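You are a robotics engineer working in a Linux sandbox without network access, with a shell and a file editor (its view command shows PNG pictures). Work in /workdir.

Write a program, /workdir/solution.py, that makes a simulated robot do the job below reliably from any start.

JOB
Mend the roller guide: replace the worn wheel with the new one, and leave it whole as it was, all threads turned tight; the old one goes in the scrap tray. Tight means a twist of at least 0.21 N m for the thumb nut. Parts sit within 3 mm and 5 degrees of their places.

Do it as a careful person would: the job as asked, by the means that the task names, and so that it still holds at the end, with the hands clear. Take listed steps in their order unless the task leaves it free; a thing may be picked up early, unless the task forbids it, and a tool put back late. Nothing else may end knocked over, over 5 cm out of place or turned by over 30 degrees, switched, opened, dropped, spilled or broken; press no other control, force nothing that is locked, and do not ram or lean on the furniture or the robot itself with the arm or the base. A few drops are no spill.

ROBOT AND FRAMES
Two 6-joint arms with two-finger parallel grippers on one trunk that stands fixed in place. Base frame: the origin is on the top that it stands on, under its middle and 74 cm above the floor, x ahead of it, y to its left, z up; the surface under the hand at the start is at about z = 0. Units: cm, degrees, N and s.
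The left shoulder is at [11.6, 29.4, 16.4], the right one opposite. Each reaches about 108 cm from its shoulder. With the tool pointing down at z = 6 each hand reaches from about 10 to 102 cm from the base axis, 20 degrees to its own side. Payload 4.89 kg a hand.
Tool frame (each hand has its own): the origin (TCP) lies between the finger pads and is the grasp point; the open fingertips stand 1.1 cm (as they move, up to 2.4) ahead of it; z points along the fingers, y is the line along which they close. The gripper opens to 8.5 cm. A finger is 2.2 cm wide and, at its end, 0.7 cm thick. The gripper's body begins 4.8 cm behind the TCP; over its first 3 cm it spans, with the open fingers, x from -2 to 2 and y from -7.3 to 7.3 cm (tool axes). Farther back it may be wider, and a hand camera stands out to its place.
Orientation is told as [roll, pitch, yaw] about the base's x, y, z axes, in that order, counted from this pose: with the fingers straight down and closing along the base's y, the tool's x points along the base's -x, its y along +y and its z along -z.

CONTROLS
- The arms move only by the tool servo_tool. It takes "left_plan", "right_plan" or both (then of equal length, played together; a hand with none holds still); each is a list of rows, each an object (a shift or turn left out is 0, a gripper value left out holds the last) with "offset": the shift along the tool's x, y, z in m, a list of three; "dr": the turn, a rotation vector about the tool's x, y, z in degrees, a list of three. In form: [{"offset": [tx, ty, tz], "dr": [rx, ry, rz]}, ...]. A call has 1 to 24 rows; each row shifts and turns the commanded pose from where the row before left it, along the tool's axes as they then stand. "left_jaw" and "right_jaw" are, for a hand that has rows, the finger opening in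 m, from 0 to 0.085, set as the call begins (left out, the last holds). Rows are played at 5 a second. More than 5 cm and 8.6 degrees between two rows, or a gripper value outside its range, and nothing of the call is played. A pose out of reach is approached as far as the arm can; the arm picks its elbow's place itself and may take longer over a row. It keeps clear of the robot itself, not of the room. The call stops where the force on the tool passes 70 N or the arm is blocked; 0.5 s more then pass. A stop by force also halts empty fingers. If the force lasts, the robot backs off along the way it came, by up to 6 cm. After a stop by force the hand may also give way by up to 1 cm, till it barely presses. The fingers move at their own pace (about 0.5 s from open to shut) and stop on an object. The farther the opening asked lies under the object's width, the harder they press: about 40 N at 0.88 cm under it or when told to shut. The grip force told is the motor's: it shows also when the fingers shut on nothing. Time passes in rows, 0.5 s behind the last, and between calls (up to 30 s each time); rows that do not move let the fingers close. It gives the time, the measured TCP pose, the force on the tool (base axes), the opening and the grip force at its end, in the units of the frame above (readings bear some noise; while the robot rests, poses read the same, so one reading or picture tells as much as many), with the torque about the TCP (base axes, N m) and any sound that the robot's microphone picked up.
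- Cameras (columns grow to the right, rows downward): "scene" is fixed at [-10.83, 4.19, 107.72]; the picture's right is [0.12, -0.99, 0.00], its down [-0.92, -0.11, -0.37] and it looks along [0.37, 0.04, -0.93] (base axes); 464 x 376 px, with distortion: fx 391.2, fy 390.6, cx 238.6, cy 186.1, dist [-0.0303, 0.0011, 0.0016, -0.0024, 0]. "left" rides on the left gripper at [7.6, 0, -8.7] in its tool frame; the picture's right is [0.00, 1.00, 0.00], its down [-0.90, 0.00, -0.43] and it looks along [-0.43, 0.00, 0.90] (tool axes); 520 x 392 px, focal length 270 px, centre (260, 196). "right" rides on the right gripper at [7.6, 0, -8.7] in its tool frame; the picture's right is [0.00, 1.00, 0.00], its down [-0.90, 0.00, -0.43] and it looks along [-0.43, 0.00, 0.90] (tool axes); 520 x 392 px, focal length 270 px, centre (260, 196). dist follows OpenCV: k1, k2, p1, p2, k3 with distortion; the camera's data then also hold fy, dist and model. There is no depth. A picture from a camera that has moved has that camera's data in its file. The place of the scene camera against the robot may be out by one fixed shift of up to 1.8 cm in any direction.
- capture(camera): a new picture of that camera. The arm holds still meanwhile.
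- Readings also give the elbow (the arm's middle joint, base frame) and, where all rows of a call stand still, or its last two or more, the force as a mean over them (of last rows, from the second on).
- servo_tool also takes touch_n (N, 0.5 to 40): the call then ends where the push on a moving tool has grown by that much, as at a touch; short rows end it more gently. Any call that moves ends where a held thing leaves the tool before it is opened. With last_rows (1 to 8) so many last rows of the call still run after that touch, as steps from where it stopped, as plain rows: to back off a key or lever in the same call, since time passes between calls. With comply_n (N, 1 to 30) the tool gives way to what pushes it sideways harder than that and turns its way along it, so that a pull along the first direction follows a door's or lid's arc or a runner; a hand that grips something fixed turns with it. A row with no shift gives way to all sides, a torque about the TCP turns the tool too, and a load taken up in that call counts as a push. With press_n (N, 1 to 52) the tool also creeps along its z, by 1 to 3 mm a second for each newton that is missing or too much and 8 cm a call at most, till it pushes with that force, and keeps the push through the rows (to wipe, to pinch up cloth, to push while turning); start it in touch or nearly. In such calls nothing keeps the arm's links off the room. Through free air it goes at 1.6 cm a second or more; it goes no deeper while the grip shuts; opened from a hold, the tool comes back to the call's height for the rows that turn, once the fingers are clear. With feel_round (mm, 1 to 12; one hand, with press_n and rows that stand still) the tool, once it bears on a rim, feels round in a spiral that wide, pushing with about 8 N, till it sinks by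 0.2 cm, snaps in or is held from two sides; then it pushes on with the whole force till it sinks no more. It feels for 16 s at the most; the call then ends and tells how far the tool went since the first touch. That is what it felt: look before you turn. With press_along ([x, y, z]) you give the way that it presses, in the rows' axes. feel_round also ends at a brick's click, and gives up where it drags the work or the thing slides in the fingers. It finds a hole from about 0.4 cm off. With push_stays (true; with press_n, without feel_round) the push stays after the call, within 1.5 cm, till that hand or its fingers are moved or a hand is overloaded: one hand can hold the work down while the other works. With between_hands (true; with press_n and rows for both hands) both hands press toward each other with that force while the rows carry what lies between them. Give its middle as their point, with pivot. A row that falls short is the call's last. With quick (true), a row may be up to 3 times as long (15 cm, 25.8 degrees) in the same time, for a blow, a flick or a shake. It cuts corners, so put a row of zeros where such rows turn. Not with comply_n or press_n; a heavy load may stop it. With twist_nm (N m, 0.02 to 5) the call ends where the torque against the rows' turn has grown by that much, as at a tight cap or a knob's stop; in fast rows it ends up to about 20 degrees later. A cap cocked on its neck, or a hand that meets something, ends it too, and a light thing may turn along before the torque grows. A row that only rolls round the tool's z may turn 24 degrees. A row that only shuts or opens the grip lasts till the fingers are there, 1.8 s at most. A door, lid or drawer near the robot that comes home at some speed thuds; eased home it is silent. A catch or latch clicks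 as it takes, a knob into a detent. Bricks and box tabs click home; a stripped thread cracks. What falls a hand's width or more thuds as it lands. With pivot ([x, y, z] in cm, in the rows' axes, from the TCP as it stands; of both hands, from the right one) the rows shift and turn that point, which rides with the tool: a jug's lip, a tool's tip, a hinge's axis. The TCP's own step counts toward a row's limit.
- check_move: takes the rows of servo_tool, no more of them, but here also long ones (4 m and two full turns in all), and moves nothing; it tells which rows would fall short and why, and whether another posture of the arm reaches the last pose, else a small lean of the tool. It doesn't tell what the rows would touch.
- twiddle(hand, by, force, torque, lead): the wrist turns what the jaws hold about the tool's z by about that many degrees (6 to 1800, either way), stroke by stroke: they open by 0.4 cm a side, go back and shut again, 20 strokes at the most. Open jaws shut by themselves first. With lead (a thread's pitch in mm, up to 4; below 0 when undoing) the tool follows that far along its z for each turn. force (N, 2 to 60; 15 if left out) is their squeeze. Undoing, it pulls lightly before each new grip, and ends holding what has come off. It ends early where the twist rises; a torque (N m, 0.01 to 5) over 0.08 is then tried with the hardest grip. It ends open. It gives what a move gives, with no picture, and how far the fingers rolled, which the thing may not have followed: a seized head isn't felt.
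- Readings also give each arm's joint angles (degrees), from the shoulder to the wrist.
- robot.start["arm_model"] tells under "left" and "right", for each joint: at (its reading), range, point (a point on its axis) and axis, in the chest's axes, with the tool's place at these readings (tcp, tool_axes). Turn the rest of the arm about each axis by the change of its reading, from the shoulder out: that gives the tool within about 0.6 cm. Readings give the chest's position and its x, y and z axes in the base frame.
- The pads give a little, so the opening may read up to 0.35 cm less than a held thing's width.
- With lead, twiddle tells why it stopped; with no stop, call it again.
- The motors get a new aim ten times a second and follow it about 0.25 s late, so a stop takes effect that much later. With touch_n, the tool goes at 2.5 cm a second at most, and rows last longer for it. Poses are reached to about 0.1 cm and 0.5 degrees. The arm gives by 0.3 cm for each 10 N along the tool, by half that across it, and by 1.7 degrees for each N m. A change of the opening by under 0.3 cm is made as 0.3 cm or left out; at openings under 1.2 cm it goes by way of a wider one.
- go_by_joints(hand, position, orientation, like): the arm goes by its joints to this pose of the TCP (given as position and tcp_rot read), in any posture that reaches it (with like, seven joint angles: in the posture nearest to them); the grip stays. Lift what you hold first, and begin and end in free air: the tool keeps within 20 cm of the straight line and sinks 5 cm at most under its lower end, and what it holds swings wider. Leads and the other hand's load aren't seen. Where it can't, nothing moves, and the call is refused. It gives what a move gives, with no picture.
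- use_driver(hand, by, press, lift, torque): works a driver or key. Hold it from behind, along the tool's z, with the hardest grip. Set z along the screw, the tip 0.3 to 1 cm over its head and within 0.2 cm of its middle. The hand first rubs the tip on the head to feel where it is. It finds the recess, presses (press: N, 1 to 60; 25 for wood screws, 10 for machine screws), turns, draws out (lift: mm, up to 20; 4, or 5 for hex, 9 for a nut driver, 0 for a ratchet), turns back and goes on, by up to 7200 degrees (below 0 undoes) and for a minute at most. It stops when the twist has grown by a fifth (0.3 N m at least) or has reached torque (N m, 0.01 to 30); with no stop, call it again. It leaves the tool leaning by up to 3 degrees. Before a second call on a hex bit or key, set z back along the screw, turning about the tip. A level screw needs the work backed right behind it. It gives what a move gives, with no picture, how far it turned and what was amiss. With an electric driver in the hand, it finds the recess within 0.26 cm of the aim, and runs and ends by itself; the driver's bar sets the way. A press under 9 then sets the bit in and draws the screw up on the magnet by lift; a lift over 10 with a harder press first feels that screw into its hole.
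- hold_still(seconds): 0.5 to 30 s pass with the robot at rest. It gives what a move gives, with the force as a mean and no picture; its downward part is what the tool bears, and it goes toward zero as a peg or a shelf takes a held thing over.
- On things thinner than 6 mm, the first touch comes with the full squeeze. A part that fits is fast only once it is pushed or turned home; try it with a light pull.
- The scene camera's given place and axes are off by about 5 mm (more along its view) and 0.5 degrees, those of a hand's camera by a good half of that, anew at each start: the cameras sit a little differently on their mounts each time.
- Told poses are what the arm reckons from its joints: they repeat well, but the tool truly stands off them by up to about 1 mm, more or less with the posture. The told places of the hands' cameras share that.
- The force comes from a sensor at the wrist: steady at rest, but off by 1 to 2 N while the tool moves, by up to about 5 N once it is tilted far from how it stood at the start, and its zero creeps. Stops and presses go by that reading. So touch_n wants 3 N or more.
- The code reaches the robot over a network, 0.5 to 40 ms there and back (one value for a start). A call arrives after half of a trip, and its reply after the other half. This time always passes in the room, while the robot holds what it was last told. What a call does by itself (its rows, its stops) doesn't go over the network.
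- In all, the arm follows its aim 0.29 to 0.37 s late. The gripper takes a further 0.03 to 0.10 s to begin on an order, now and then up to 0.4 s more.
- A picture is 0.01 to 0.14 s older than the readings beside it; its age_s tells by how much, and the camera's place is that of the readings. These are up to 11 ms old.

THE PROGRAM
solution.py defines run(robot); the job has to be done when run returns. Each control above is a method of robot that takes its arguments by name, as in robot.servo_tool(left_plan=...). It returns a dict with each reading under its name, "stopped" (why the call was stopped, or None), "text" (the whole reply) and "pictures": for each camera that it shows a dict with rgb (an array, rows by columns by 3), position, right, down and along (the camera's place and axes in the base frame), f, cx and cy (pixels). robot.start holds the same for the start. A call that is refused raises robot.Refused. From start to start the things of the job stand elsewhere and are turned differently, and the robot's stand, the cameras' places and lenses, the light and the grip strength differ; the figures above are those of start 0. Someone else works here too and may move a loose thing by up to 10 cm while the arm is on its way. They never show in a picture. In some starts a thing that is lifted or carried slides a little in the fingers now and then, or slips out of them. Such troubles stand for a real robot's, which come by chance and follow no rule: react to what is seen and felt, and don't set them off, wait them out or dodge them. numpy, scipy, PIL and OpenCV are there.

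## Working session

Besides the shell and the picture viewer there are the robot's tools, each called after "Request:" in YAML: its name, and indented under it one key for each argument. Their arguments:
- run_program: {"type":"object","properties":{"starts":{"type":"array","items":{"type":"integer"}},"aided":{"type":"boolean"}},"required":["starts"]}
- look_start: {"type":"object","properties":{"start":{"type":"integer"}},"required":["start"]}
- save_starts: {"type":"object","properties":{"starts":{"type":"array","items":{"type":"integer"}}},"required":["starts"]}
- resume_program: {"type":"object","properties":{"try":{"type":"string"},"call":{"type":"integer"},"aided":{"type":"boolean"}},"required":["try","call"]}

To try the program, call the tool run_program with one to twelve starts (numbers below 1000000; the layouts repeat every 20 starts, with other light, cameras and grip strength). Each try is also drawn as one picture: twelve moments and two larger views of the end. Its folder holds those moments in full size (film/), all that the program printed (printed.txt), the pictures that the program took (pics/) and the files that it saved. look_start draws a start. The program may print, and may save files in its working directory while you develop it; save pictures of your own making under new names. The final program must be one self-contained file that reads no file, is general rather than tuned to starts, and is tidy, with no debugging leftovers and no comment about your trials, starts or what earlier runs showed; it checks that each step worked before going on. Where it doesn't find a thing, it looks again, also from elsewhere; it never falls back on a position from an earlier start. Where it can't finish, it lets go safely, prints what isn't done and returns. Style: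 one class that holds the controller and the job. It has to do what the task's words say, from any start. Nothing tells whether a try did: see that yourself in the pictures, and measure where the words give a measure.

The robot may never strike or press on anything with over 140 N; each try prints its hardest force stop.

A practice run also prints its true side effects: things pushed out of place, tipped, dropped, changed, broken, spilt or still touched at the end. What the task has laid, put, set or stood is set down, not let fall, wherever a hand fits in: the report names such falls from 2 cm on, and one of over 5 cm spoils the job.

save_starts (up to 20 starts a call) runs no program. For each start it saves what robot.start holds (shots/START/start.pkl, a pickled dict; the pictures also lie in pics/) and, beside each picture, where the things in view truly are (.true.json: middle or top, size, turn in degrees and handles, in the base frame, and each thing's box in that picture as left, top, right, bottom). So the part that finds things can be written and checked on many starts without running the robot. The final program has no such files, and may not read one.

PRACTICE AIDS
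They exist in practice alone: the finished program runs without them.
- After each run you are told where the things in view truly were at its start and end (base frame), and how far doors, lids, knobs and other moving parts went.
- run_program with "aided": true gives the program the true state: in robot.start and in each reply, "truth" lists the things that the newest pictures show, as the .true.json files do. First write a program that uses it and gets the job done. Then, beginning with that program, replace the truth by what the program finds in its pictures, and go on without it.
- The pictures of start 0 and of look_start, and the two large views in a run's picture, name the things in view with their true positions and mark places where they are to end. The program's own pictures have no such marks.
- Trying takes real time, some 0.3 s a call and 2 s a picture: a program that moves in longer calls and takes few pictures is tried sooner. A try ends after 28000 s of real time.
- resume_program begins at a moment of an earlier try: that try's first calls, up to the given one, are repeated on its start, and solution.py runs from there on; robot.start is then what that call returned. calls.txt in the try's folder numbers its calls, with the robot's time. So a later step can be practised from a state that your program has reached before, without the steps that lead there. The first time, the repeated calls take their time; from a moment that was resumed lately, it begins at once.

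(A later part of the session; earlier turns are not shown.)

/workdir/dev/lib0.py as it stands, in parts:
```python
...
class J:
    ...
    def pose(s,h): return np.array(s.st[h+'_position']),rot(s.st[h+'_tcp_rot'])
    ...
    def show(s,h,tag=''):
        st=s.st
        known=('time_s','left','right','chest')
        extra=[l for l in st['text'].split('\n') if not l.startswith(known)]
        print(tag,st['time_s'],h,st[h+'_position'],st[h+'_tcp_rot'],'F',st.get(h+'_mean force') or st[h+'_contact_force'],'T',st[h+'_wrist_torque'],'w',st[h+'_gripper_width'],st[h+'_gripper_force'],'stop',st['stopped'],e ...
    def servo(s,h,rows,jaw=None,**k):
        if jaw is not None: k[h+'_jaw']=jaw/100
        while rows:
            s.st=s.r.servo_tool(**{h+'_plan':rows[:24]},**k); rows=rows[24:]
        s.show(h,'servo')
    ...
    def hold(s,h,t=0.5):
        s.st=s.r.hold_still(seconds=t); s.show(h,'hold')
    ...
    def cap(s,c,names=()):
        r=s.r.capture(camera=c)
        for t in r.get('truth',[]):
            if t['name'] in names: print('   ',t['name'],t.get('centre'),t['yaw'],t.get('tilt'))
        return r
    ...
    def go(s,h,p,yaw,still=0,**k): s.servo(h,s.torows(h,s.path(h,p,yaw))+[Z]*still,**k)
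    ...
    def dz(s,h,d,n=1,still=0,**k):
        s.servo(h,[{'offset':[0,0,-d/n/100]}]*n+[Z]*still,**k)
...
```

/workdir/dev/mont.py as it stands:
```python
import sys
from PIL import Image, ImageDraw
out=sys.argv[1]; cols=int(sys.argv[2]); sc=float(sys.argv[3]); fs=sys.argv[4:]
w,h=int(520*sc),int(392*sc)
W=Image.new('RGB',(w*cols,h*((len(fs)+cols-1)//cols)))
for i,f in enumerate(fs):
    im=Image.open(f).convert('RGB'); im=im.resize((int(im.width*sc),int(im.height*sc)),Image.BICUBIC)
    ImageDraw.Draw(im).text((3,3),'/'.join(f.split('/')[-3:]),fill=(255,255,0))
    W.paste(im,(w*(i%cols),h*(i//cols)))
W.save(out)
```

```bash
cd /workdir; ls runs | tail -1; cat runs/$(ls runs | tail -1)/printed.txt | sed 's/ stop None \[\]//; s/^servo //; s/ right / /' | head -120
```

```text
005_start7
1.1 left [49.83, 25.77, 42.04] [0.0, 0.0, 0.0] F [-0.1, 0.1, -0.3] T [-0.01, -0.02, -0.01] w 8.52 0.1
2.6 [61.87, -20.24, 41.99] [0.0, 0.0, 0.0] F [-0.6, 0.0, -0.2] T [0.0, -0.09, -0.01] w 8.52 0.1
9.0 left [-9.54, 79.14, 61.99] [0.0, 0.1, 100.1] F [-0.1, 0.6, -0.2] T [-0.08, -0.01, 0.02] w 8.52 0.0
[-132.1, -0.1, 0.0, 45.9, 45.7, 90.0, -32.0] [6.57, 42.41, 58.9]
11.6 [31.46, 5.01, 42.08] [-0.1, -0.1, 0.0] F [-0.5, -0.1, -0.3] T [0.01, -0.04, 0.0] w 8.52 0.0
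right (17.5, 32.6) 0 every row is in reach (3)
right (17.5, 32.6) 45 hand would fall short: row 3 (row 3: the arm would meet the other arm; short by 15.7 cm and 0.0 degrees; no clear 
right (17.5, 32.6) 90 hand would fall short: row 3 (row 3: the arm would meet the robot's body; short by 4.8 cm and 0.0 degrees; no clea
right (17.5, 32.6) 135 every row is in reach (4)
right (17.5, 32.6) 180 every row is in reach (4)
right (12.9, 27.8) 0 hand would fall short: row 3 (row 3: the arm would meet the robot's body; short by 2.2 cm and 0.0 degrees; no clea
right (12.9, 27.8) 45 hand would fall short: row 3 (row 3: the arm would meet the robot's body; short by 1.8 cm and 0.0 degrees; no clea
right (12.9, 27.8) 90 every row is in reach (3)
right (12.9, 27.8) 135 every row is in reach (4)
right (12.9, 27.8) 180 hand would fall short: row 4 (row 4: the arm would meet the robot's body; short by 2.2 cm and 0.0 degrees; no clea
right (21.6, 28.9) 0 every row is in reach (3)
right (21.6, 28.9) 45 every row is in reach (3)
right (21.6, 28.9) 90 every row is in reach (3)
right (21.6, 28.9) 135 every row is in reach (4)
right (21.6, 28.9) 180 every row is in reach (4)
right (28.5, 33.6) 0 every row is in reach (3)
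right (28.5, 33.6) 45 every row is in reach (3)
right (28.5, 33.6) 90 every row is in reach (3)
right (28.5, 33.6) 135 every row is in reach (4)
right (28.5, 33.6) 180 every row is in reach (4)
right (35, 40) 0 hand would fall short: row 2 (row 2: joint 3 at its end (1 is at the shoulder); short by 1.3 cm and 0.0 degrees; a
right (35, 40) 45 hand would fall short: row 2 (row 2: joint 3 at its end (1 is at the shoulder); short by 1.3 cm and 1.0 degrees; a
right (35, 40) 90 hand would fall short: row 2 (row 2: joint 3 at its end (1 is at the shoulder); short by 1.2 cm and 3.0 degrees; a
right (35, 40) 135 hand would fall short: row 3 (row 3: joint 3 at its end (1 is at the shoulder); short by 1.2 cm and 4.0 degrees; a
right (35, 40) 180 hand would fall short: row 3 (row 3: joint 3 at its end (1 is at the shoulder); short by 1.4 cm and 6.0 degrees; a
15.2 [31.51, 5.01, 20.94] [-0.2, 0.1, -90.1] F [-0.38, -0.55, -0.07] T [0.08, -0.07, 0.0] w 8.52 0.1
18.7 [31.5, 5.02, 20.98] [0.2, 0.2, 0.3] F [-0.99, 0.01, -0.01] T [-0.03, -0.18, 0.0] w 8.52 0.0
22.2 [31.5, 5.02, 20.98] [-0.3, -0.1, 89.7] F [-0.38, -0.2, 0.4] T [0.03, -0.02, -0.01] w 8.52 0.0
25.7 [31.5, 5.03, 20.98] [0.3, 0.2, 179.9] F [-0.23, -0.19, 0.6] T [0.02, -0.07, 0.0] w 8.52 0.0
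35.0 [31.48, -8.2, 16.91] [-0.1, 0.1, -109.8] F [0.26, -0.06, 0.15] T [0.03, -0.01, 0.0] w 4.6 0.0
36.3 [31.49, -8.22, 12.63] [-0.3, -0.1, -110.2] F [0.4, 0.32, 0.27] T [-0.04, 0.0, 0.0] w 4.6 0.1
37.6 [31.47, -8.22, 12.65] [-0.3, -0.1, -110.2] F [-0.42, -0.32, 0.82] T [0.02, -0.02, 0.01] w 3.12 26.7
39.5 [31.45, -8.21, 12.66] [-0.3, -0.1, -80.1] F [-0.6, 0.2, 0.6] T [-0.02, -0.03, -0.03] w 3.12 26.6
43.4 [31.48, -8.2, 12.79] [0.0, -0.2, -150.3] F [-0.35, -0.02, 0.8] T [0.06, -0.03, 0.01] w 3.12 27.0
44.8 [31.48, -8.2, 12.79] [0.0, -0.2, -150.3] F [0.41, 0.35, -5.03] T [0.05, -0.06, 0.02] w 3.12 26.7
45.7 [31.48, -8.2, 12.79] [0.0, -0.2, -150.3] F [-0.8, -0.5, -0.1] T [0.0, -0.03, 0.03] w 3.12 27.0
46.8 [31.48, -8.2, 12.79] [0.0, -0.2, -150.3] F [-0.51, -0.44, 0.64] T [0.04, -0.04, 0.01] w 4.2 0.0
50.3 [31.47, -8.21, 12.81] [-0.1, 0.0, -110.3] F [-0.3, 0.0, -0.1] T [0.0, -0.03, 0.0] w 4.2 0.1
51.6 [31.45, -8.21, 12.82] [-0.1, 0.0, -110.3] F [-1.23, 0.02, 0.4] T [-0.01, -0.13, -0.01] w 3.12 27.4
55.6 [31.46, -8.25, 12.92] [-0.1, -0.1, -150.2] F [-0.71, 0.36, 0.51] T [-0.07, -0.15, -0.03] w 3.12 27.0
57.1 [31.46, -8.25, 12.92] [-0.1, -0.1, -150.3] F [-0.22, 0.97, -5.29] T [-0.06, -0.18, -0.02] w 3.12 26.8
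58.0 [31.46, -8.25, 12.92] [-0.1, -0.1, -150.3] F [-1.5, 0.2, -0.1] T [-0.1, -0.14, -0.02] w 3.12 27.1
59.1 [31.46, -8.25, 12.91] [-0.1, -0.1, -150.2] F [-1.12, 0.39, 0.31] T [-0.05, -0.13, -0.01] w 4.2 0.2
62.6 [31.45, -8.26, 12.97] [-0.2, 0.0, -110.2] F [0.1, 0.1, 0.0] T [-0.02, 0.01, -0.02] w 4.2 0.1
63.9 [31.44, -8.24, 13.0] [-0.2, 0.0, -110.2] F [-0.92, 0.01, 1.47] T [-0.03, 0.01, -0.04] w 3.12 26.7
67.9 [31.45, -8.25, 13.1] [0.0, 0.0, -150.2] F [0.11, -0.02, 0.57] T [0.01, 0.06, -0.03] w 3.12 27.1
69.4 [31.44, -8.25, 13.1] [0.0, 0.0, -150.3] F [1.12, 0.42, -5.16] T [0.07, 0.03, -0.04] w 3.12 27.2
70.3 [31.45, -8.25, 13.1] [0.0, 0.0, -150.3] F [0.2, -0.6, -0.6] T [0.0, 0.09, -0.05] w 3.12 27.2
71.4 [31.44, -8.25, 13.1] [0.0, 0.0, -150.3] F [0.36, -0.22, 0.1] T [0.03, 0.02, -0.01] w 4.16 0.1
74.9 [31.52, -8.22, 13.07] [-0.2, -0.2, -110.2] F [0.1, -0.1, 0.0] T [0.01, 0.01, -0.03] w 4.2 0.0
76.1 [31.45, -8.18, 13.09] [-0.2, -0.2, -110.2] F [-1.19, 0.2, 0.52] T [0.06, -0.06, -0.02] w 3.08 26.9
80.2 [31.47, -8.23, 13.2] [0.0, 0.0, -150.4] F [-0.5, 0.61, 0.36] T [-0.04, -0.01, 0.0] w 3.08 27.1
81.7 [31.47, -8.23, 13.2] [0.0, 0.0, -150.4] F [0.4, 0.75, -5.7] T [-0.03, -0.05, 0.0] w 3.08 27.4
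    thumb nut [31.5, 18.2, 10.6] -90.0 0
    thumb nut [31.5, -8.2, 11.1] 109.0 0
82.6 [31.47, -8.23, 13.2] [0.0, 0.0, -150.4] F [-0.9, -0.3, -0.4] T [-0.03, -0.03, 0.0] w 3.08 27.0
83.7 [31.47, -8.22, 13.2] [0.0, 0.0, -149.9] F [-0.83, 0.19, -0.16] T [-0.03, -0.09, -0.01] w 4.16 0.1
87.2 [31.47, -8.23, 13.16] [0.0, 0.0, -110.2] F [-0.1, -0.8, 0.2] T [0.11, -0.01, -0.01] w 4.16 0.0
88.4 [31.43, -8.21, 13.22] [0.0, 0.0, -110.2] F [-1.2, -0.37, 0.24] T [0.06, -0.07, 0.0] w 3.12 26.8
92.5 [31.44, -8.21, 13.32] [0.1, 0.0, -150.4] F [-0.81, 0.98, 0.63] T [-0.08, -0.08, -0.02] w 3.12 27.0
94.0 [31.44, -8.21, 13.32] [0.1, 0.0, -150.4] F [0.2, 1.23, -5.28] T [-0.08, -0.08, 0.0] w 3.12 27.5
    thumb nut [31.5, 18.2, 10.6] -90.0 0
    thumb nut [31.4, -8.2, 11.2] 69.0 0
94.9 [31.44, -8.21, 13.32] [0.1, 0.0, -150.4] F [-1.1, 0.1, 0.0] T [-0.1, -0.04, -0.01] w 3.12 27.0
96.0 [31.44, -8.21, 13.32] [0.1, 0.0, -149.9] F [-0.71, 0.15, 0.38] T [-0.01, -0.08, 0.0] w 4.2 0.0
99.5 [31.46, -8.23, 13.38] [-0.3, -0.2, -110.2] F [-0.1, -0.2, 0.0] T [0.02, -0.01, -0.01] w 4.2 0.1
100.7 [31.45, -8.22, 13.4] [-0.3, -0.2, -110.2] F [-2.33, -0.25, 1.91] T [0.0, -0.04, -0.01] w 3.12 27.5
104.8 [31.44, -8.23, 13.51] [0.0, 0.0, -150.2] F [-0.52, 0.27, 0.13] T [0.05, -0.03, -0.02] w 3.12 26.8
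106.3 [31.44, -8.23, 13.51] [0.0, 0.0, -150.2] F [0.42, 0.47, -5.29] T [0.05, -0.03, -0.01] w 3.12 27.0
    thumb nut [31.5, 18.2, 10.6] -90.0 0
    thumb nut [31.4, -8.2, 11.3] 29.0 0
107.2 [31.44, -8.23, 13.51] [0.0, 0.0, -150.2] F [-0.6, -0.5, -0.2] T [0.01, 0.0, -0.01] w 3.12 27.0
108.3 [31.44, -8.22, 13.51] [0.0, 0.0, -150.2] F [-0.31, -0.27, -0.08] T [0.03, -0.04, -0.01] w 4.2 0.1
111.8 [31.46, -8.23, 13.47] [-0.3, 0.0, -109.9] F [-0.2, -0.4, 0.3] T [0.04, -0.03, 0.0] w 4.2 0.1
113.0 [31.44, -8.21, 13.48] [-0.3, 0.0, -109.9] F [-2.46, -0.48, 0.66] T [0.13, -0.09, 0.01] w 3.12 27.6
117.1 [31.48, -8.18, 13.63] [-0.1, -0.1, -150.2] F [-0.03, 0.23, 0.44] T [-0.04, -0.04, -0.01] w 3.12 26.9
118.6 [31.46, -8.2, 13.82] [-0.1, -0.1, -150.2] F [0.2, -0.26, 0.54] T [0.04, 0.04, -0.01] w 3.12 27.3
    thumb nut [31.5, 18.2, 10.6] -90.0 0
    thumb nut [31.5, -8.2, 11.6] -12.0 0
119.7 [31.49, -8.18, 16.89] [-0.1, -0.1, -150.2] F [-0.2, 0.2, -0.1] T [-0.04, -0.04, -0.01] w 3.12 27.4
121.6 [31.46, -8.29, 17.95] [-0.1, -0.1, -179.7] F [-0.09, 0.2, -0.43] T [-0.02, 0.02, -0.01] w 3.12 26.8
122.9 [22.0, -14.9, 17.96] [0.4, 0.0, 179.7] F [0.5, 0.1, 0.1] T [-0.02, 0.07, -0.02] w 3.12 27.1
124.8 [21.99, -14.99, 4.26] [-0.3, -0.1, -179.8] F [0.27, 0.46, -0.43] T [-0.02, -0.09, -0.01] w 3.12 26.5
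126.4 [22.07, -14.97, 3.39] [-0.3, -0.1, -179.7] F [0.0, 0.4, 1.0] T [-0.03, -0.06, 0.0] w 3.12 27.4 stop stopped in row 6 (right hand): the force on the tool changed by as much as was asked; the commanded pose now lies on the row's line, as far along as the tool got ["stopped in row 6 (right hand): the force on the tool changed by as much as was asked; the commanded pose now lies on the row's line, as far along as the tool got"]
127.7 [22.07, -14.97, 3.39] [-0.3, -0.1, -179.8] F [-0.27, 0.19, 0.21] T [-0.04, -0.05, 0.0] w 4.6 0.1
128.8 [21.98, -14.97, 8.41] [-0.4, 0.0, -179.8] F [-0.3, 0.0, -0.8] T [-0.01, -0.04, -0.02] w 4.6 0.0
    thumb nut [31.5, 18.2, 10.6] -90.0 0
    thumb nut [22.1, -14.9, 1.2] -41.0 0
130.1 [22.01, -15.03, 18.4] [-0.3, 0.0, -179.8] F [-0.3, -0.2, 0.1] T [0.01, -0.05, -0.01] w 4.6 0.2
139.2 [31.54, 18.21, 16.89] [0.0, -0.3, -109.9] F [-0.83, 0.17, 0.19] T [-0.03, -0.17, 0.0] w 4.6 0.1
140.6 [31.54, 18.2, 12.64] [-0.2, 0.2, -109.9] F [0.22, 0.39, 0.63] T [0.0, -0.01, 0.0] w 4.6 0.0
141.8 [31.49, 18.21, 12.66] [0.0, 0.4, -109.9] F [-0.87, -0.04, 1.53] T [0.05, -0.02, 0.01] w 3.12 26.8
143.7 [31.46, 18.22, 12.68] [0.0, 0.4, -80.0] F [-4.0, -0.6, 1.1] T [0.01, -0.08, -0.04] w 3.12 26.8
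147.6 [31.54, 18.19, 12.79] [0.0, 0.0, -149.8] F [-0.85, -3.15, 1.03] T [-0.06, -0.03, -0.04] w 3.12 26.8
149.1 [31.54, 18.19, 12.79] [0.0, 0.0, -150.0] F [0.09, 0.28, -4.6] T [-0.05, -0.06, 0.02] w 3.12 26.7
150.0 [31.54, 18.19, 12.79] [0.0, 0.0, -150.0] F [-0.5, -0.4, -0.4] T [-0.05, -0.02, 0.02] w 3.12 27.0
151.0 [31.54, 18.19, 12.79] [-0.1, 0.0, -150.0] F [-0.37, 0.15, 0.36] T [-0.03, -0.04, -0.02] w 4.2 0.1
154.5 [31.56, 18.26, 12.75] [0.1, 0.0, -110.0] F [-0.1, -0.1, 1.3] T [0.0, -0.01, -0.01] w 4.2 0.1
155.8 [31.51, 18.28, 12.77] [0.1, 0.0, -110.0] F [-1.03, 0.01, 1.7] T [0.05, -0.01, 0.0] w 3.12 27.1
159.9 [31.56, 18.22, 12.87] [0.1, 0.1, -149.8] F [1.97, -2.19, 1.1] T [-0.01, -0.08, -0.02] w 3.12 27.1
161.4 [31.57, 18.21, 12.87] [0.0, 0.0, -150.0] F [0.26, 0.06, -4.31] T [-0.02, -0.08, 0.03] w 3.12 26.8
162.2 [31.57, 18.22, 12.87] [0.0, 0.0, -150.0] F [-0.8, -0.8, 0.1] T [-0.03, -0.06, 0.04] w 3.12 27.0
163.3 [31.57, 18.22, 12.87] [0.0, 0.0, -150.1] F [-0.63, -0.28, 0.91] T [0.01, -0.09, 0.0] w 4.2 0.2
166.8 [31.55, 18.2, 12.88] [0.0, 0.2, -110.0] F [-0.2, 0.2, -0.1] T [-0.03, -0.02, -0.01] w 4.2 0.1
168.1 [31.48, 18.23, 12.91] [0.0, 0.3, -110.1] F [-1.27, 0.35, 0.67] T [0.0, 0.01, -0.03] w 3.12 26.4
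172.2 [31.55, 18.2, 13.01] [0.1, 0.1, -150.0] F [-0.55, -3.08, 0.89] T [-0.03, -0.1, -0.04] w 3.12 26.8
173.7 [31.55, 18.2, 13.02] [0.1, 0.1, -150.2] F [-0.07, 0.27, -5.11] T [0.0, -0.1, -0.04] w 3.12 27.0
174.5 [31.55, 18.2, 13.02] [0.1, 0.1, -150.2] F [-0.8, -0.9, -0.8] T [0.0, -0.05, -0.04] w 3.12 26.9
175.6 [31.56, 18.2, 13.02] [0.1, 0.1, -150.2] F [-0.51, -0.28, 0.04] T [0.0, -0.05, 0.0] w 4.16 0.0
179.1 [31.56, 18.19, 12.99] [0.2, 0.2, -109.9] F [-0.5, 0.4, 0.7] T [-0.07, -0.06, -0.01] w 4.16 0.1
180.4 [31.51, 18.22, 13.02] [0.2, 0.2, -110.0] F [-1.45, 0.71, 0.94] T [-0.02, -0.06, -0.01] w 3.08 27.5
184.5 [31.53, 18.19, 13.16] [0.0, 0.0, -149.9] F [-0.41, -1.18, -1.88] T [-0.06, -0.09, -0.01] w 3.08 26.8
185.9 [31.53, 18.19, 13.16] [0.0, 0.0, -150.0] F [-0.33, 0.78, -5.06] T [-0.08, -0.09, 0.01] w 3.08 27.5
    thumb nut [31.5, 18.2, 11.1] 110.0 0
    thumb nut [22.1, -14.9, 1.2] -41.0 0
```

```bash
cd /workdir/runs/005_start7; cat printed.txt | sed 's/ stop None \[\]//; s/^servo //; s/ right / /' | cut -c1-120 | tail -n +150 | head -52; ls pics/*.png | wc -l; python3 /workdir/dev/mont.py /workdir/dev/m.png 4 0.92 $(ls pics/*.png | tail -n 34 | head -16);  python3 /workdir/dev/mont.py /workdir/dev/m2.png 4 0.92 $(ls pics/*.png | tail -n 18 | grep -v xx | sed '7d;11d')
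```

```text
232.9 [15.0, -13.08, 3.41] [-0.1, 0.0, 179.8] F [-0.05, 0.15, 0.65] T [-0.06, 0.0, -0.02] w 4.6 0.1
234.0 [14.98, -13.11, 8.41] [-0.1, 0.1, 179.7] F [-0.6, 0.1, 0.0] T [-0.02, -0.09, -0.02] w 4.6 0.1
    thumb nut [14.9, -13.0, 1.2] -41.0 0
    thumb nut [22.1, -14.9, 1.2] -41.0 0
235.3 [14.91, -13.05, 18.38] [-0.2, 0.1, 179.7] F [-0.1, 0.0, 0.3] T [0.0, 0.0, -0.04] w 4.6 0.2
237.6 [31.55, 5.05, 20.95] [0.4, -0.2, -179.7] F [-0.33, 0.39, 1.2] T [0.08, -0.17, -0.01] w 4.6 0.1
241.1 [31.48, 4.95, 20.91] [-0.2, -0.2, 89.9] F [-0.04, 0.21, 0.07] T [-0.04, -0.01, -0.01] w 5.0 0.1
242.6 [31.51, 5.0, 16.06] [-0.1, -0.1, 90.0] F [-0.29, 0.06, 0.21] T [0.03, -0.03, -0.01] w 5.0 0.0
244.1 [31.45, 5.03, 10.8] [0.0, 0.0, 90.0] F [-0.64, 0.35, 0.77] T [-0.06, -0.13, 0.0] w 5.0 0.1
246.2 [31.43, 5.03, 10.82] [0.0, -0.1, 90.0] F [-1.1, 0.09, 1.66] T [0.22, -0.12, -0.02] w 2.8 34.9
248.8 [31.48, 4.99, 12.78] [0.0, 0.0, 90.0] F [-0.93, -0.51, -2.44] T [0.1, -0.1, -0.01] w 2.8 34.4
250.4 [31.51, 5.03, 18.01] [0.0, 0.0, 90.0] F [-0.38, 0.2, -2.15] T [-0.06, 0.05, -0.01] w 2.8 34.7
    tie bar [31.5, 5.0, 16.0] -90.0 0
251.7 [20.52, 6.99, 17.99] [0.1, 0.1, 89.9] F [-0.1, 0.9, -2.2] T [-0.14, -0.01, 0.0] w 2.8 34.8
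253.6 [20.46, 6.97, 3.42] [0.1, 0.1, 89.9] F [-0.11, 0.68, -1.71] T [-0.05, -0.08, -0.01] w 2.8 34.5
255.4 [20.48, 7.08, 2.64] [0.1, 0.0, 89.9] F [-0.9, 0.0, -1.2] T [0.08, -0.14, -0.01] w 2.8 35.0 stop stopped in row 6 (
256.6 [20.48, 7.08, 2.63] [0.1, 0.0, 89.9] F [-0.89, -0.38, 0.64] T [0.07, -0.15, 0.0] w 4.96 0.1
257.7 [20.46, 7.04, 7.62] [0.1, 0.0, 89.9] F [-0.7, 0.1, 0.5] T [-0.02, -0.09, -0.02] w 4.96 0.1
    tie bar [20.5, 7.1, 0.6] -90.0 0
259.0 [20.47, 7.02, 17.59] [0.1, 0.0, 89.9] F [-0.5, 1.0, 0.1] T [-0.15, -0.05, -0.01] w 4.96 0.1
260.7 [31.51, 5.03, 15.98] [0.2, 0.0, 89.9] F [0.01, -0.18, 0.6] T [0.03, -0.02, -0.01] w 7.08 0.0
262.2 [31.5, 4.94, 8.82] [-0.4, 0.0, 90.4] F [-0.28, 0.55, 0.52] T [-0.08, -0.05, 0.01] w 7.08 0.0
264.4 [31.49, 4.95, 8.83] [0.0, 0.0, 90.4] F [-2.55, -0.15, 1.29] T [-0.08, 0.08, -0.01] w 5.2 34.0
266.9 [31.44, 4.96, 10.73] [0.0, 0.0, 90.4] F [-3.66, 0.61, -2.33] T [-0.06, 0.01, -0.01] w 5.2 34.3
268.5 [31.6, 4.96, 18.08] [0.0, 0.0, 89.9] F [-0.54, 0.09, 0.21] T [-0.1, -0.03, -0.01] w 5.2 33.7
    wheel [31.5, 12.4, 3.0] -90.0 0
    wheel [31.5, 12.4, 7.0] -90.0 0
    wheel [42.5, 22.4, 1.1] 74.0 0
    wheel [31.6, 5.0, 16.3] -91.0 1
    wheel [31.4, -2.4, 3.0] -90.0 0
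    wheel [31.4, -2.4, 7.0] -90.0 0
271.6 [13.0, 15.1, 17.9] [-0.4, 0.2, 179.7] F [-0.2, 0.3, 0.5] T [-0.03, -0.03, -0.02] w 5.16 33.3
273.5 [12.98, 14.97, 3.69] [0.5, -0.2, -179.8] F [-0.41, 0.63, -0.03] T [-0.09, -0.06, 0.0] w 5.16 34.1
275.1 [13.01, 14.98, 2.92] [0.5, -0.2, -179.8] F [-0.9, 1.0, 2.3] T [-0.18, -0.11, 0.0] w 5.16 33.7 stop stopped in row 
276.4 [13.01, 14.98, 2.92] [0.5, -0.2, -179.8] F [-0.68, 0.8, 1.53] T [-0.13, -0.08, -0.01] w 6.96 0.1
277.5 [12.99, 14.99, 7.93] [0.4, -0.2, -179.8] F [-0.6, 0.8, 0.4] T [-0.11, -0.08, -0.03] w 7.0 0.0
    wheel [31.5, 12.4, 3.0] -90.0 0
    wheel [31.5, 12.4, 7.0] -90.0 0
    wheel [42.5, 22.4, 1.1] 74.0 0
    wheel [13.0, 15.0, 1.1] -4.0 0
    wheel [31.4, -2.4, 3.0] -90.0 0
    wheel [31.4, -2.4, 7.0] -90.0 0
278.8 [12.99, 15.05, 17.95] [0.4, -0.2, -179.8] F [-0.1, 0.0, 0.4] T [-0.02, -0.01, -0.03] w 7.0 0.0
282.3 [31.5, 4.97, 16.05] [0.0, -0.3, 89.9] F [-0.86, 0.45, 0.67] T [-0.09, -0.17, -0.01] w 4.0 0.1
284.0 [31.52, 4.95, 7.01] [-0.1, 0.2, 89.9] F [-0.17, 0.6, 0.14] T [-0.09, -0.08, 0.01] w 3.96 0.1
285.5 [31.47, 4.95, 7.03] [0.1, 0.2, 89.9] F [-1.57, 0.46, 0.89] T [-0.06, -0.05, 0.0] w 2.2 34.4
288.0 [31.48, 4.96, 8.91] [0.0, 0.2, 90.0] F [-3.6, -0.59, -0.99] T [0.05, 0.04, -0.01] w 2.2 33.5
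289.9 [31.5, 4.97, 18.09] [-0.2, 0.2, 89.9] F [-0.91, -0.02, 0.19] T [-0.07, -0.1, -0.02] w 2.2 33.9
    black spacer [31.5, 5.0, 16.1] -90.0 1
292.9 [14.07, -3.99, 17.94] [-0.1, -0.2, -179.9] F [-0.6, 0.0, 0.9] T [0.0, -0.07, 0.0] w 2.2 34.0
294.8 [14.03, -4.05, 3.73] [0.0, 0.3, -179.9] F [-0.35, 0.72, 0.72] T [-0.07, -0.09, 0.01] w 2.2 35.0
296.4 [14.02, -4.03, 2.92] [0.0, 0.3, -179.9] F [-0.7, 0.5, 1.9] T [-0.05, -0.13, 0.0] w 2.2 33.7 stop stopped in row 6 
56
```

View /workdir/dev/m.png

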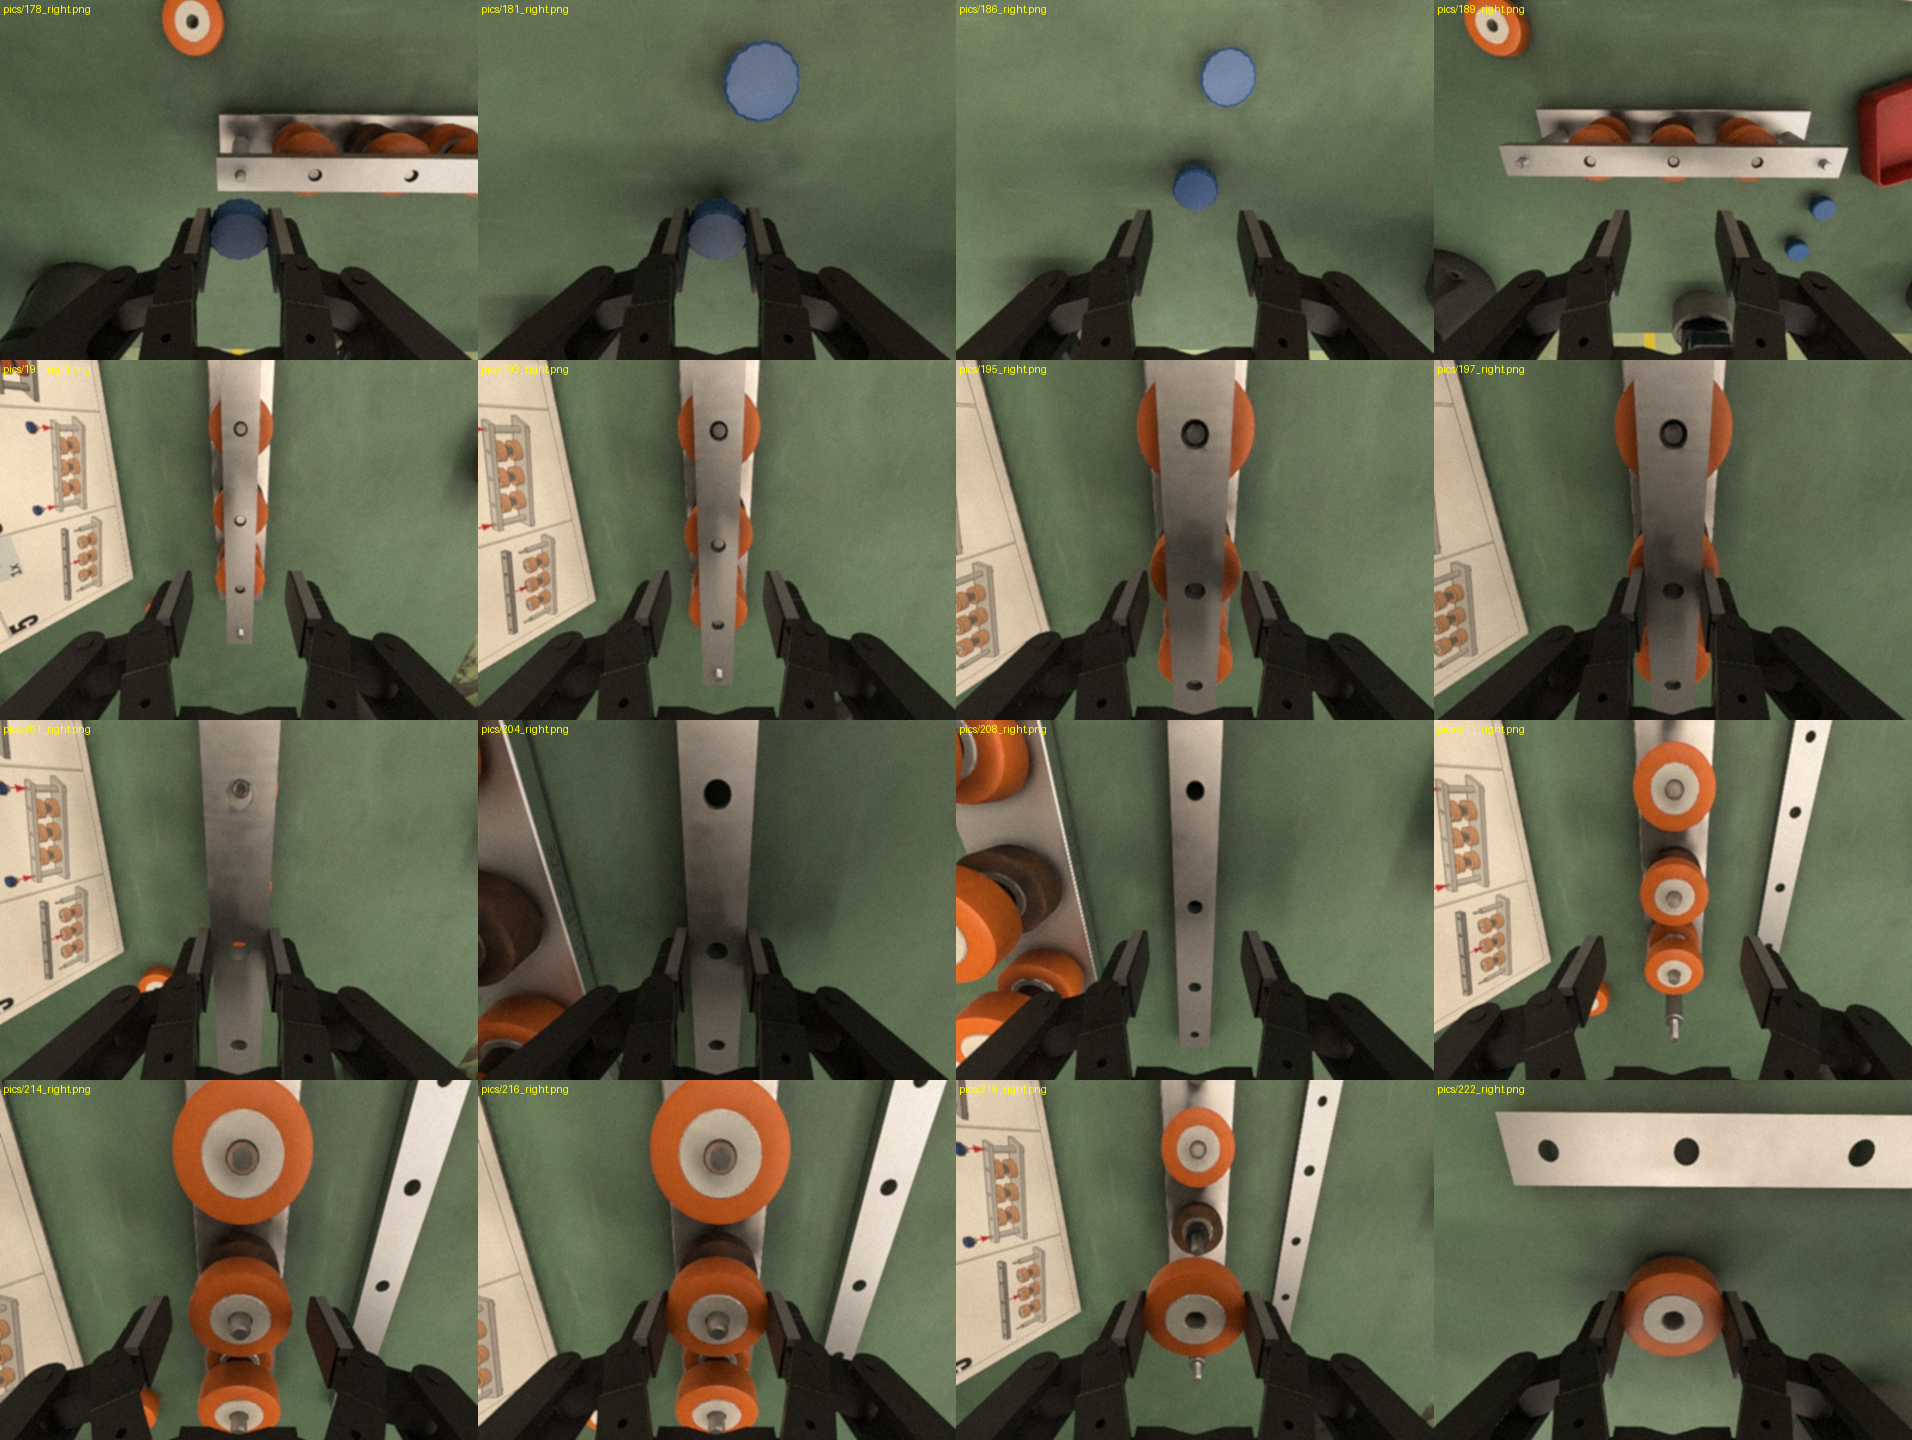

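View /workdir/dev/m2.png

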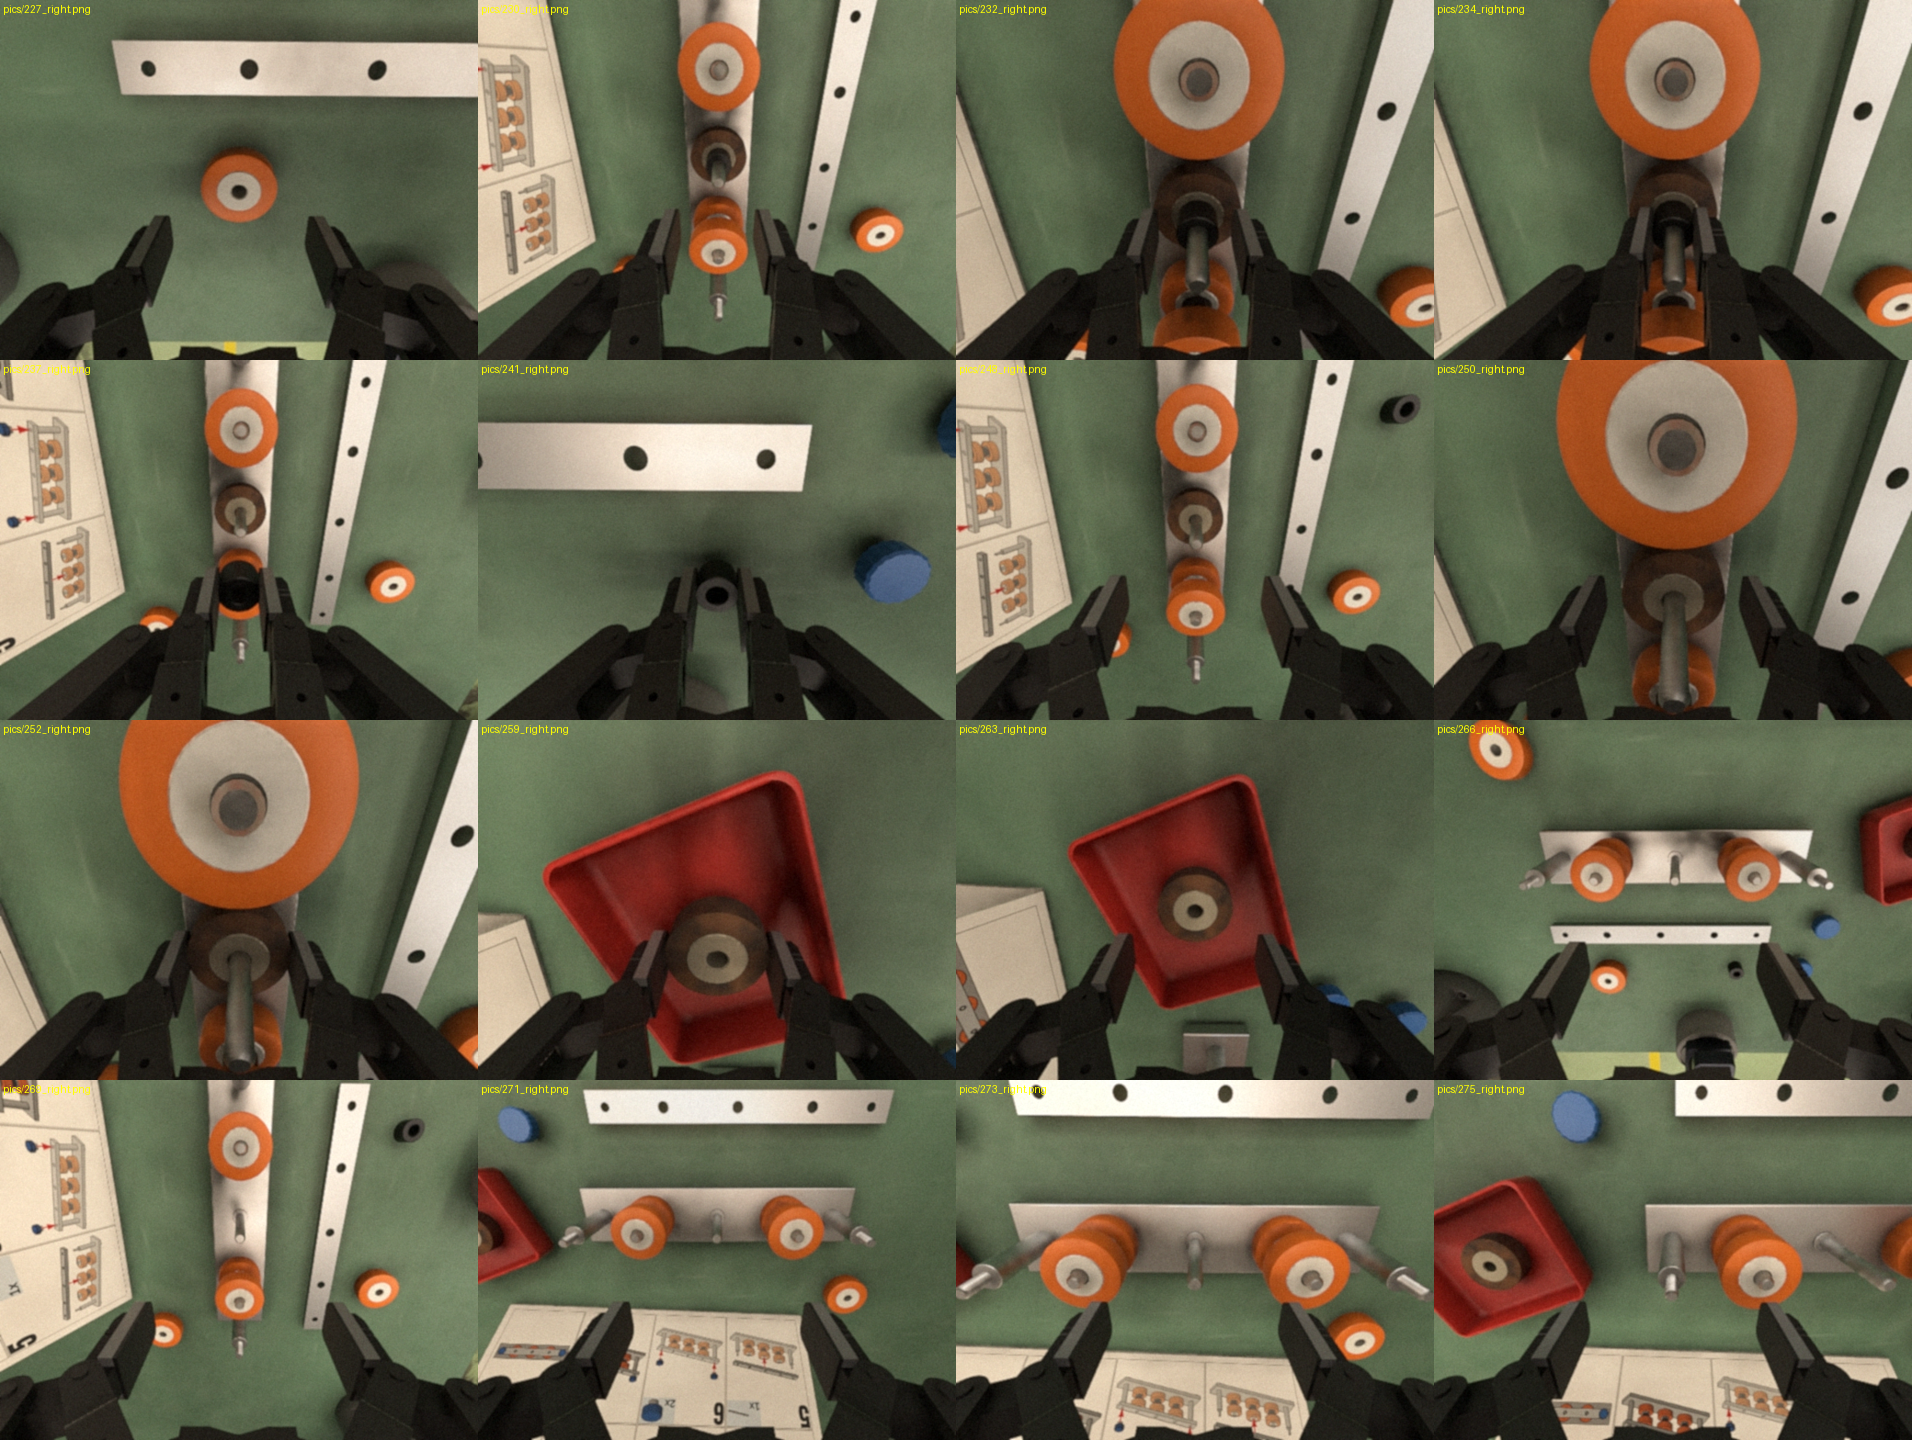

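```bash
cd /workdir && python3 - <<'EOF'
s=open('dev/lib0.py').read()
s=s.replace("extra=[l for l in st['text'].split('\\n') if not l.startswith(known)]","extra=[l[:200] for l in st['text'].split('\\n') if not l.startswith(known) and 'as much as was asked' not in l]")
s=s.replace("'stop',st['stopped'],extra","'STOP' if st['stopped'] else '',extra or ''").replace("print(tag,st['time_s'],h,","print(st['time_s'],tag if tag!='servo' else '',")
open('dev/lib0.py','w').write(s)
EOF
cat dev/lib0.py > solution.py; cat >> solution.py <<'EOF'
def run(robot):
    j=J(robot); h='right'; gx,gy=31.45,5
    def pick(x,y,z,w,open_,yaw):
        j.go(h,[x,y,18],yaw,jaw=open_); j.go(h,[x,y,z],yaw,still=2)
        j.servo(h,[Z]*3,jaw=w-0.7); j.go(h,[x,y,18],yaw)
    def tries(offs,ztop,x,y,yaw=90):
        for dx,dy in offs:
            print('offset',dx,dy)
            j.go(h,[x+dx,y+dy,ztop+0.6],yaw,still=2); j.go(h,[x+dx,y+dy,ztop+0.6],yaw,still=2)
            j.dz(h,-1.6,8,touch_n=6); 
            if j.st['stopped']:
                j.servo(h,[Z]*3,press_n=6,feel_round=4)
            j.hold(h)
            j.cap(h,['guide base'])
            j.dz(h,ztop+0.6-j.pose(h)[0][2],3)
    def seat(x,y,ztop,zs,open_,name):
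        j.go(h,[x,y,ztop+0.6],90,still=2); j.go(h,[x,y,ztop+0.6],90,still=2)
        j.dz(h,-1.6,8,touch_n=6)
        j.dz(h,zs-0.5-j.pose(h)[0][2],12,touch_n=6)
        j.servo(h,[Z]*2,jaw=open_); j.go(h,[x,y,18],90,still=2); j.cap(h,[name])
    pick(13,15,2.87,5.2,7,180); j.go(h,[gx,gy,18],90); j.cap(h)
    tries([(0,0),(0,0.12),(0.12,0),(0,-0.25),(-0.25,0)],8.9+2.87,gx,gy)
    seat(gx,gy,8.9+2.87,1.9+2.87,7,'guide base')
    pick(14,-4,2.92,2.2,4,180); j.go(h,[gx,gy,18],90)
    tries([(0,0.15),(0,-0.3)],8.9+2.92,gx,gy)
    seat(gx,gy,8.9+2.92,4.1+2.92,4,'black spacer')
    j.go(h,[40,22.4,18],0)
    pick(42.5,22.4,2.87,5.2,7,0); j.go(h,[gx,gy,18],90)
    seat(gx,gy,8.9+2.87,5.9+2.87,7,'wheel')
    pick(20.5,7.07,2.6,2.8,5,90); j.go(h,[gx,gy,18],90)
    tries([(0,0.15),(0.25,0)],10.2+2.6,gx,gy)
    seat(gx,gy,10.2+2.6,8.2+2.6,5,'tie bar')
    pick(22.07,-14.95,3.3,3.1,4.6,180); j.go(h,[gx,gy-13.2,18],180); j.cap(h)
EOF
```

```text
(no output)
```

Request:
resume_program:
  try: "005_start7"
  call: 241
  aided: true

```text
start 7: the program ran to its end; ended at 558 s after 116 calls; force stops 0; side effects: lg nut1 is still touched; picture: runs/006_start7/film.png
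truly, at the start (base frame, cm): wheel middle [31.5, 12.4, 3.0], turned -90.0 degrees; wheel middle [31.5, 12.4, 7.0], turned -90.0 degrees; wheel middle [42.5, 22.4, 1.1], turned 74.0 degrees; wheel middle [31.5, 5.0, 7.0], turned -90.0 degrees; wheel middle [31.5, -2.4, 3.0], turned -90.0 degrees; wheel middle [31.5, -2.4, 7.0], turned -90.0 degrees; tie bar middle [31.5, 5.0, 8.8], turned -90.0 degrees; thumb nut middle [31.5, 18.2, 10.6], turned -90.0 degrees; thumb nut middle [31.5, -8.2, 10.6], turned -90.0 degrees; worn wheel middle [31.5, 5.0, 3.0], turned -90.0 degrees; scrap top [33.4, -24.2, 0.4], turned -69.0 degrees; leaflet middle [55.3, -4.2, 13.3], turned -93.0 degrees; tape measure middle [69.0, -47.0, 3.3], turned -70.0 degrees; scrap tray middle [33.4, -24.2, 1.8], turned -69.0 degrees; guide base middle [31.5, 5.0, 5.1], turned -90.0 degrees
truly, at the end (base frame, cm): wheel middle [31.5, 12.4, 3.0], turned -90.0 degrees; black spacer middle [31.5, 12.4, 5.0], turned -90.0 degrees; wheel middle [31.5, 12.4, 7.0], turned -90.0 degrees; wheel middle [31.5, 5.0, 7.0], turned 164.0 degrees; wheel middle [31.5, 5.0, 3.0], turned -98.0 degrees; wheel middle [31.4, -2.4, 3.0], turned -90.0 degrees; wheel middle [31.4, -2.4, 7.0], turned -90.0 degrees; tie bar middle [31.5, 5.0, 8.8], turned -90.0 degrees; thumb nut middle [14.9, -13.0, 1.2], turned -41.0 degrees; thumb nut middle [31.5, -8.1, 15.8], turned -41.0 degrees; worn wheel middle [33.5, -24.2, 1.5], turned -90.0 degrees; scrap top [33.4, -24.2, 0.4], turned -69.0 degrees; guide base middle [31.4, 5.0, 5.1], turned -90.0 degrees; scrap tray middle [33.4, -24.2, 1.8], turned -69.0 degrees; leaflet middle [55.3, -4.2, 13.3], turned -93.0 degrees
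P ['the right tool went since the first touch: [0.04, -0.11, -0.01]', 'stopped in row 3 (right hand): it sank and bears again, or is held from two sides; the commanded pose is now the measured one']
523.6 hold [31.47, 5.03, 10.84] [0.1, -0.7, 89.9] F [-1.22, -0.17, -1.84] T [0.01, -0.11, -0.09] w 2.8 34.7  
    guide base [31.4, 5.0, 5.1] -90.0 0
524.9  [31.46, 5.02, 13.32] [0.1, -0.7, 90.0] F [0.5, 0.7, -3.2] T [-0.09, 0.07, -0.02] w 2.8 34.6  
offset 0.25 0
526.2  [31.73, 5.01, 13.48] [0.0, 0.1, 90.0] F [-0.63, 0.46, -2.39] T [-0.09, -0.08, -0.01] w 2.8 34.7  
527.5  [31.74, 5.01, 13.4] [0.0, 0.1, 90.0] F [-0.64, 0.25, -2.19] T [0.0, -0.14, -0.01] w 2.8 34.2  
529.2  [31.72, 4.99, 12.84] [0.1, -0.2, 90.0] F [-0.4, 1.1, -1.4] T [-0.17, -0.06, -0.01] w 2.8 34.1 STOP 
535.7  [31.46, 4.99, 10.84] [0.1, -0.2, 90.0] F [-0.65, 0.55, 2.41] T [-0.11, -0.07, 0.03] w 2.8 34.7 STOP ['the right tool went since the first touch: [-0.27, 0.02, -2.0]', 'stopped in row 3 (right hand): it sank and bears again, or is held from two sides; the commanded pose is now the measured one']
536.7 hold [31.47, 5.0, 10.86] [0.0, -0.2, 90.0] F [-0.56, 0.76, -0.94] T [-0.12, -0.02, 0.01] w 2.8 34.7  
    guide base [31.4, 5.0, 5.1] -90.0 0
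538.0  [31.45, 5.02, 13.39] [0.0, -0.2, 90.0] F [-0.4, 1.1, -2.3] T [-0.17, -0.08, -0.03] w 2.8 34.9  
539.2  [31.45, 5.01, 13.38] [0.0, -0.2, 90.0] F [-0.36, 0.88, -2.51] T [-0.12, -0.07, -0.02] w 2.8 34.9  
540.5  [31.44, 5.02, 13.4] [0.0, 0.3, 90.0] F [-0.21, 0.49, -2.43] T [-0.1, -0.02, 0.0] w 2.8 34.9  
542.8  [31.42, 5.03, 11.8] [0.0, 0.3, 90.0] F [-0.4, 0.9, -2.0] T [-0.11, -0.06, 0.0] w 2.8 33.8  
545.6  [31.48, 5.02, 10.86] [0.0, 0.0, 90.0] F [-0.2, 0.5, -0.8] T [0.08, -0.01, 0.01] w 2.8 34.8 STOP 
546.9  [31.48, 5.02, 10.86] [0.0, 0.0, 90.0] F [-0.01, 0.19, 0.25] T [-0.04, 0.0, 0.0] w 4.96 0.1  
548.4  [31.45, 4.93, 18.0] [0.0, 0.0, 90.0] F [-0.76, 0.0, 0.73] T [-0.11, -0.09, -0.02] w 4.96 0.1  
    tie bar [31.5, 5.0, 8.8] -90.0 0
551.5  [22.03, -14.93, 18.0] [0.2, 0.3, 180.0] F [0.4, 1.0, 0.7] T [-0.16, 0.07, -0.02] w 4.56 0.0  
553.3  [22.02, -14.95, 3.36] [-0.2, -0.3, 180.0] F [0.51, 1.22, 0.58] T [-0.09, -0.1, 0.0] w 4.56 0.1  
555.5  [22.03, -14.95, 3.37] [-0.2, -0.3, 180.0] F [-0.05, 0.8, 0.65] T [-0.14, 0.01, -0.01] w 3.12 33.9  
557.0  [22.0, -14.93, 17.94] [0.2, 0.1, 179.9] F [0.0, 0.8, 0.1] T [-0.11, 0.01, -0.01] w 3.12 34.2  
558.3  [31.44, -8.12, 18.01] [0.0, -0.1, 180.0] F [-0.3, -0.1, -0.2] T [0.0, -0.06, -0.02] w 3.12 34.3
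```

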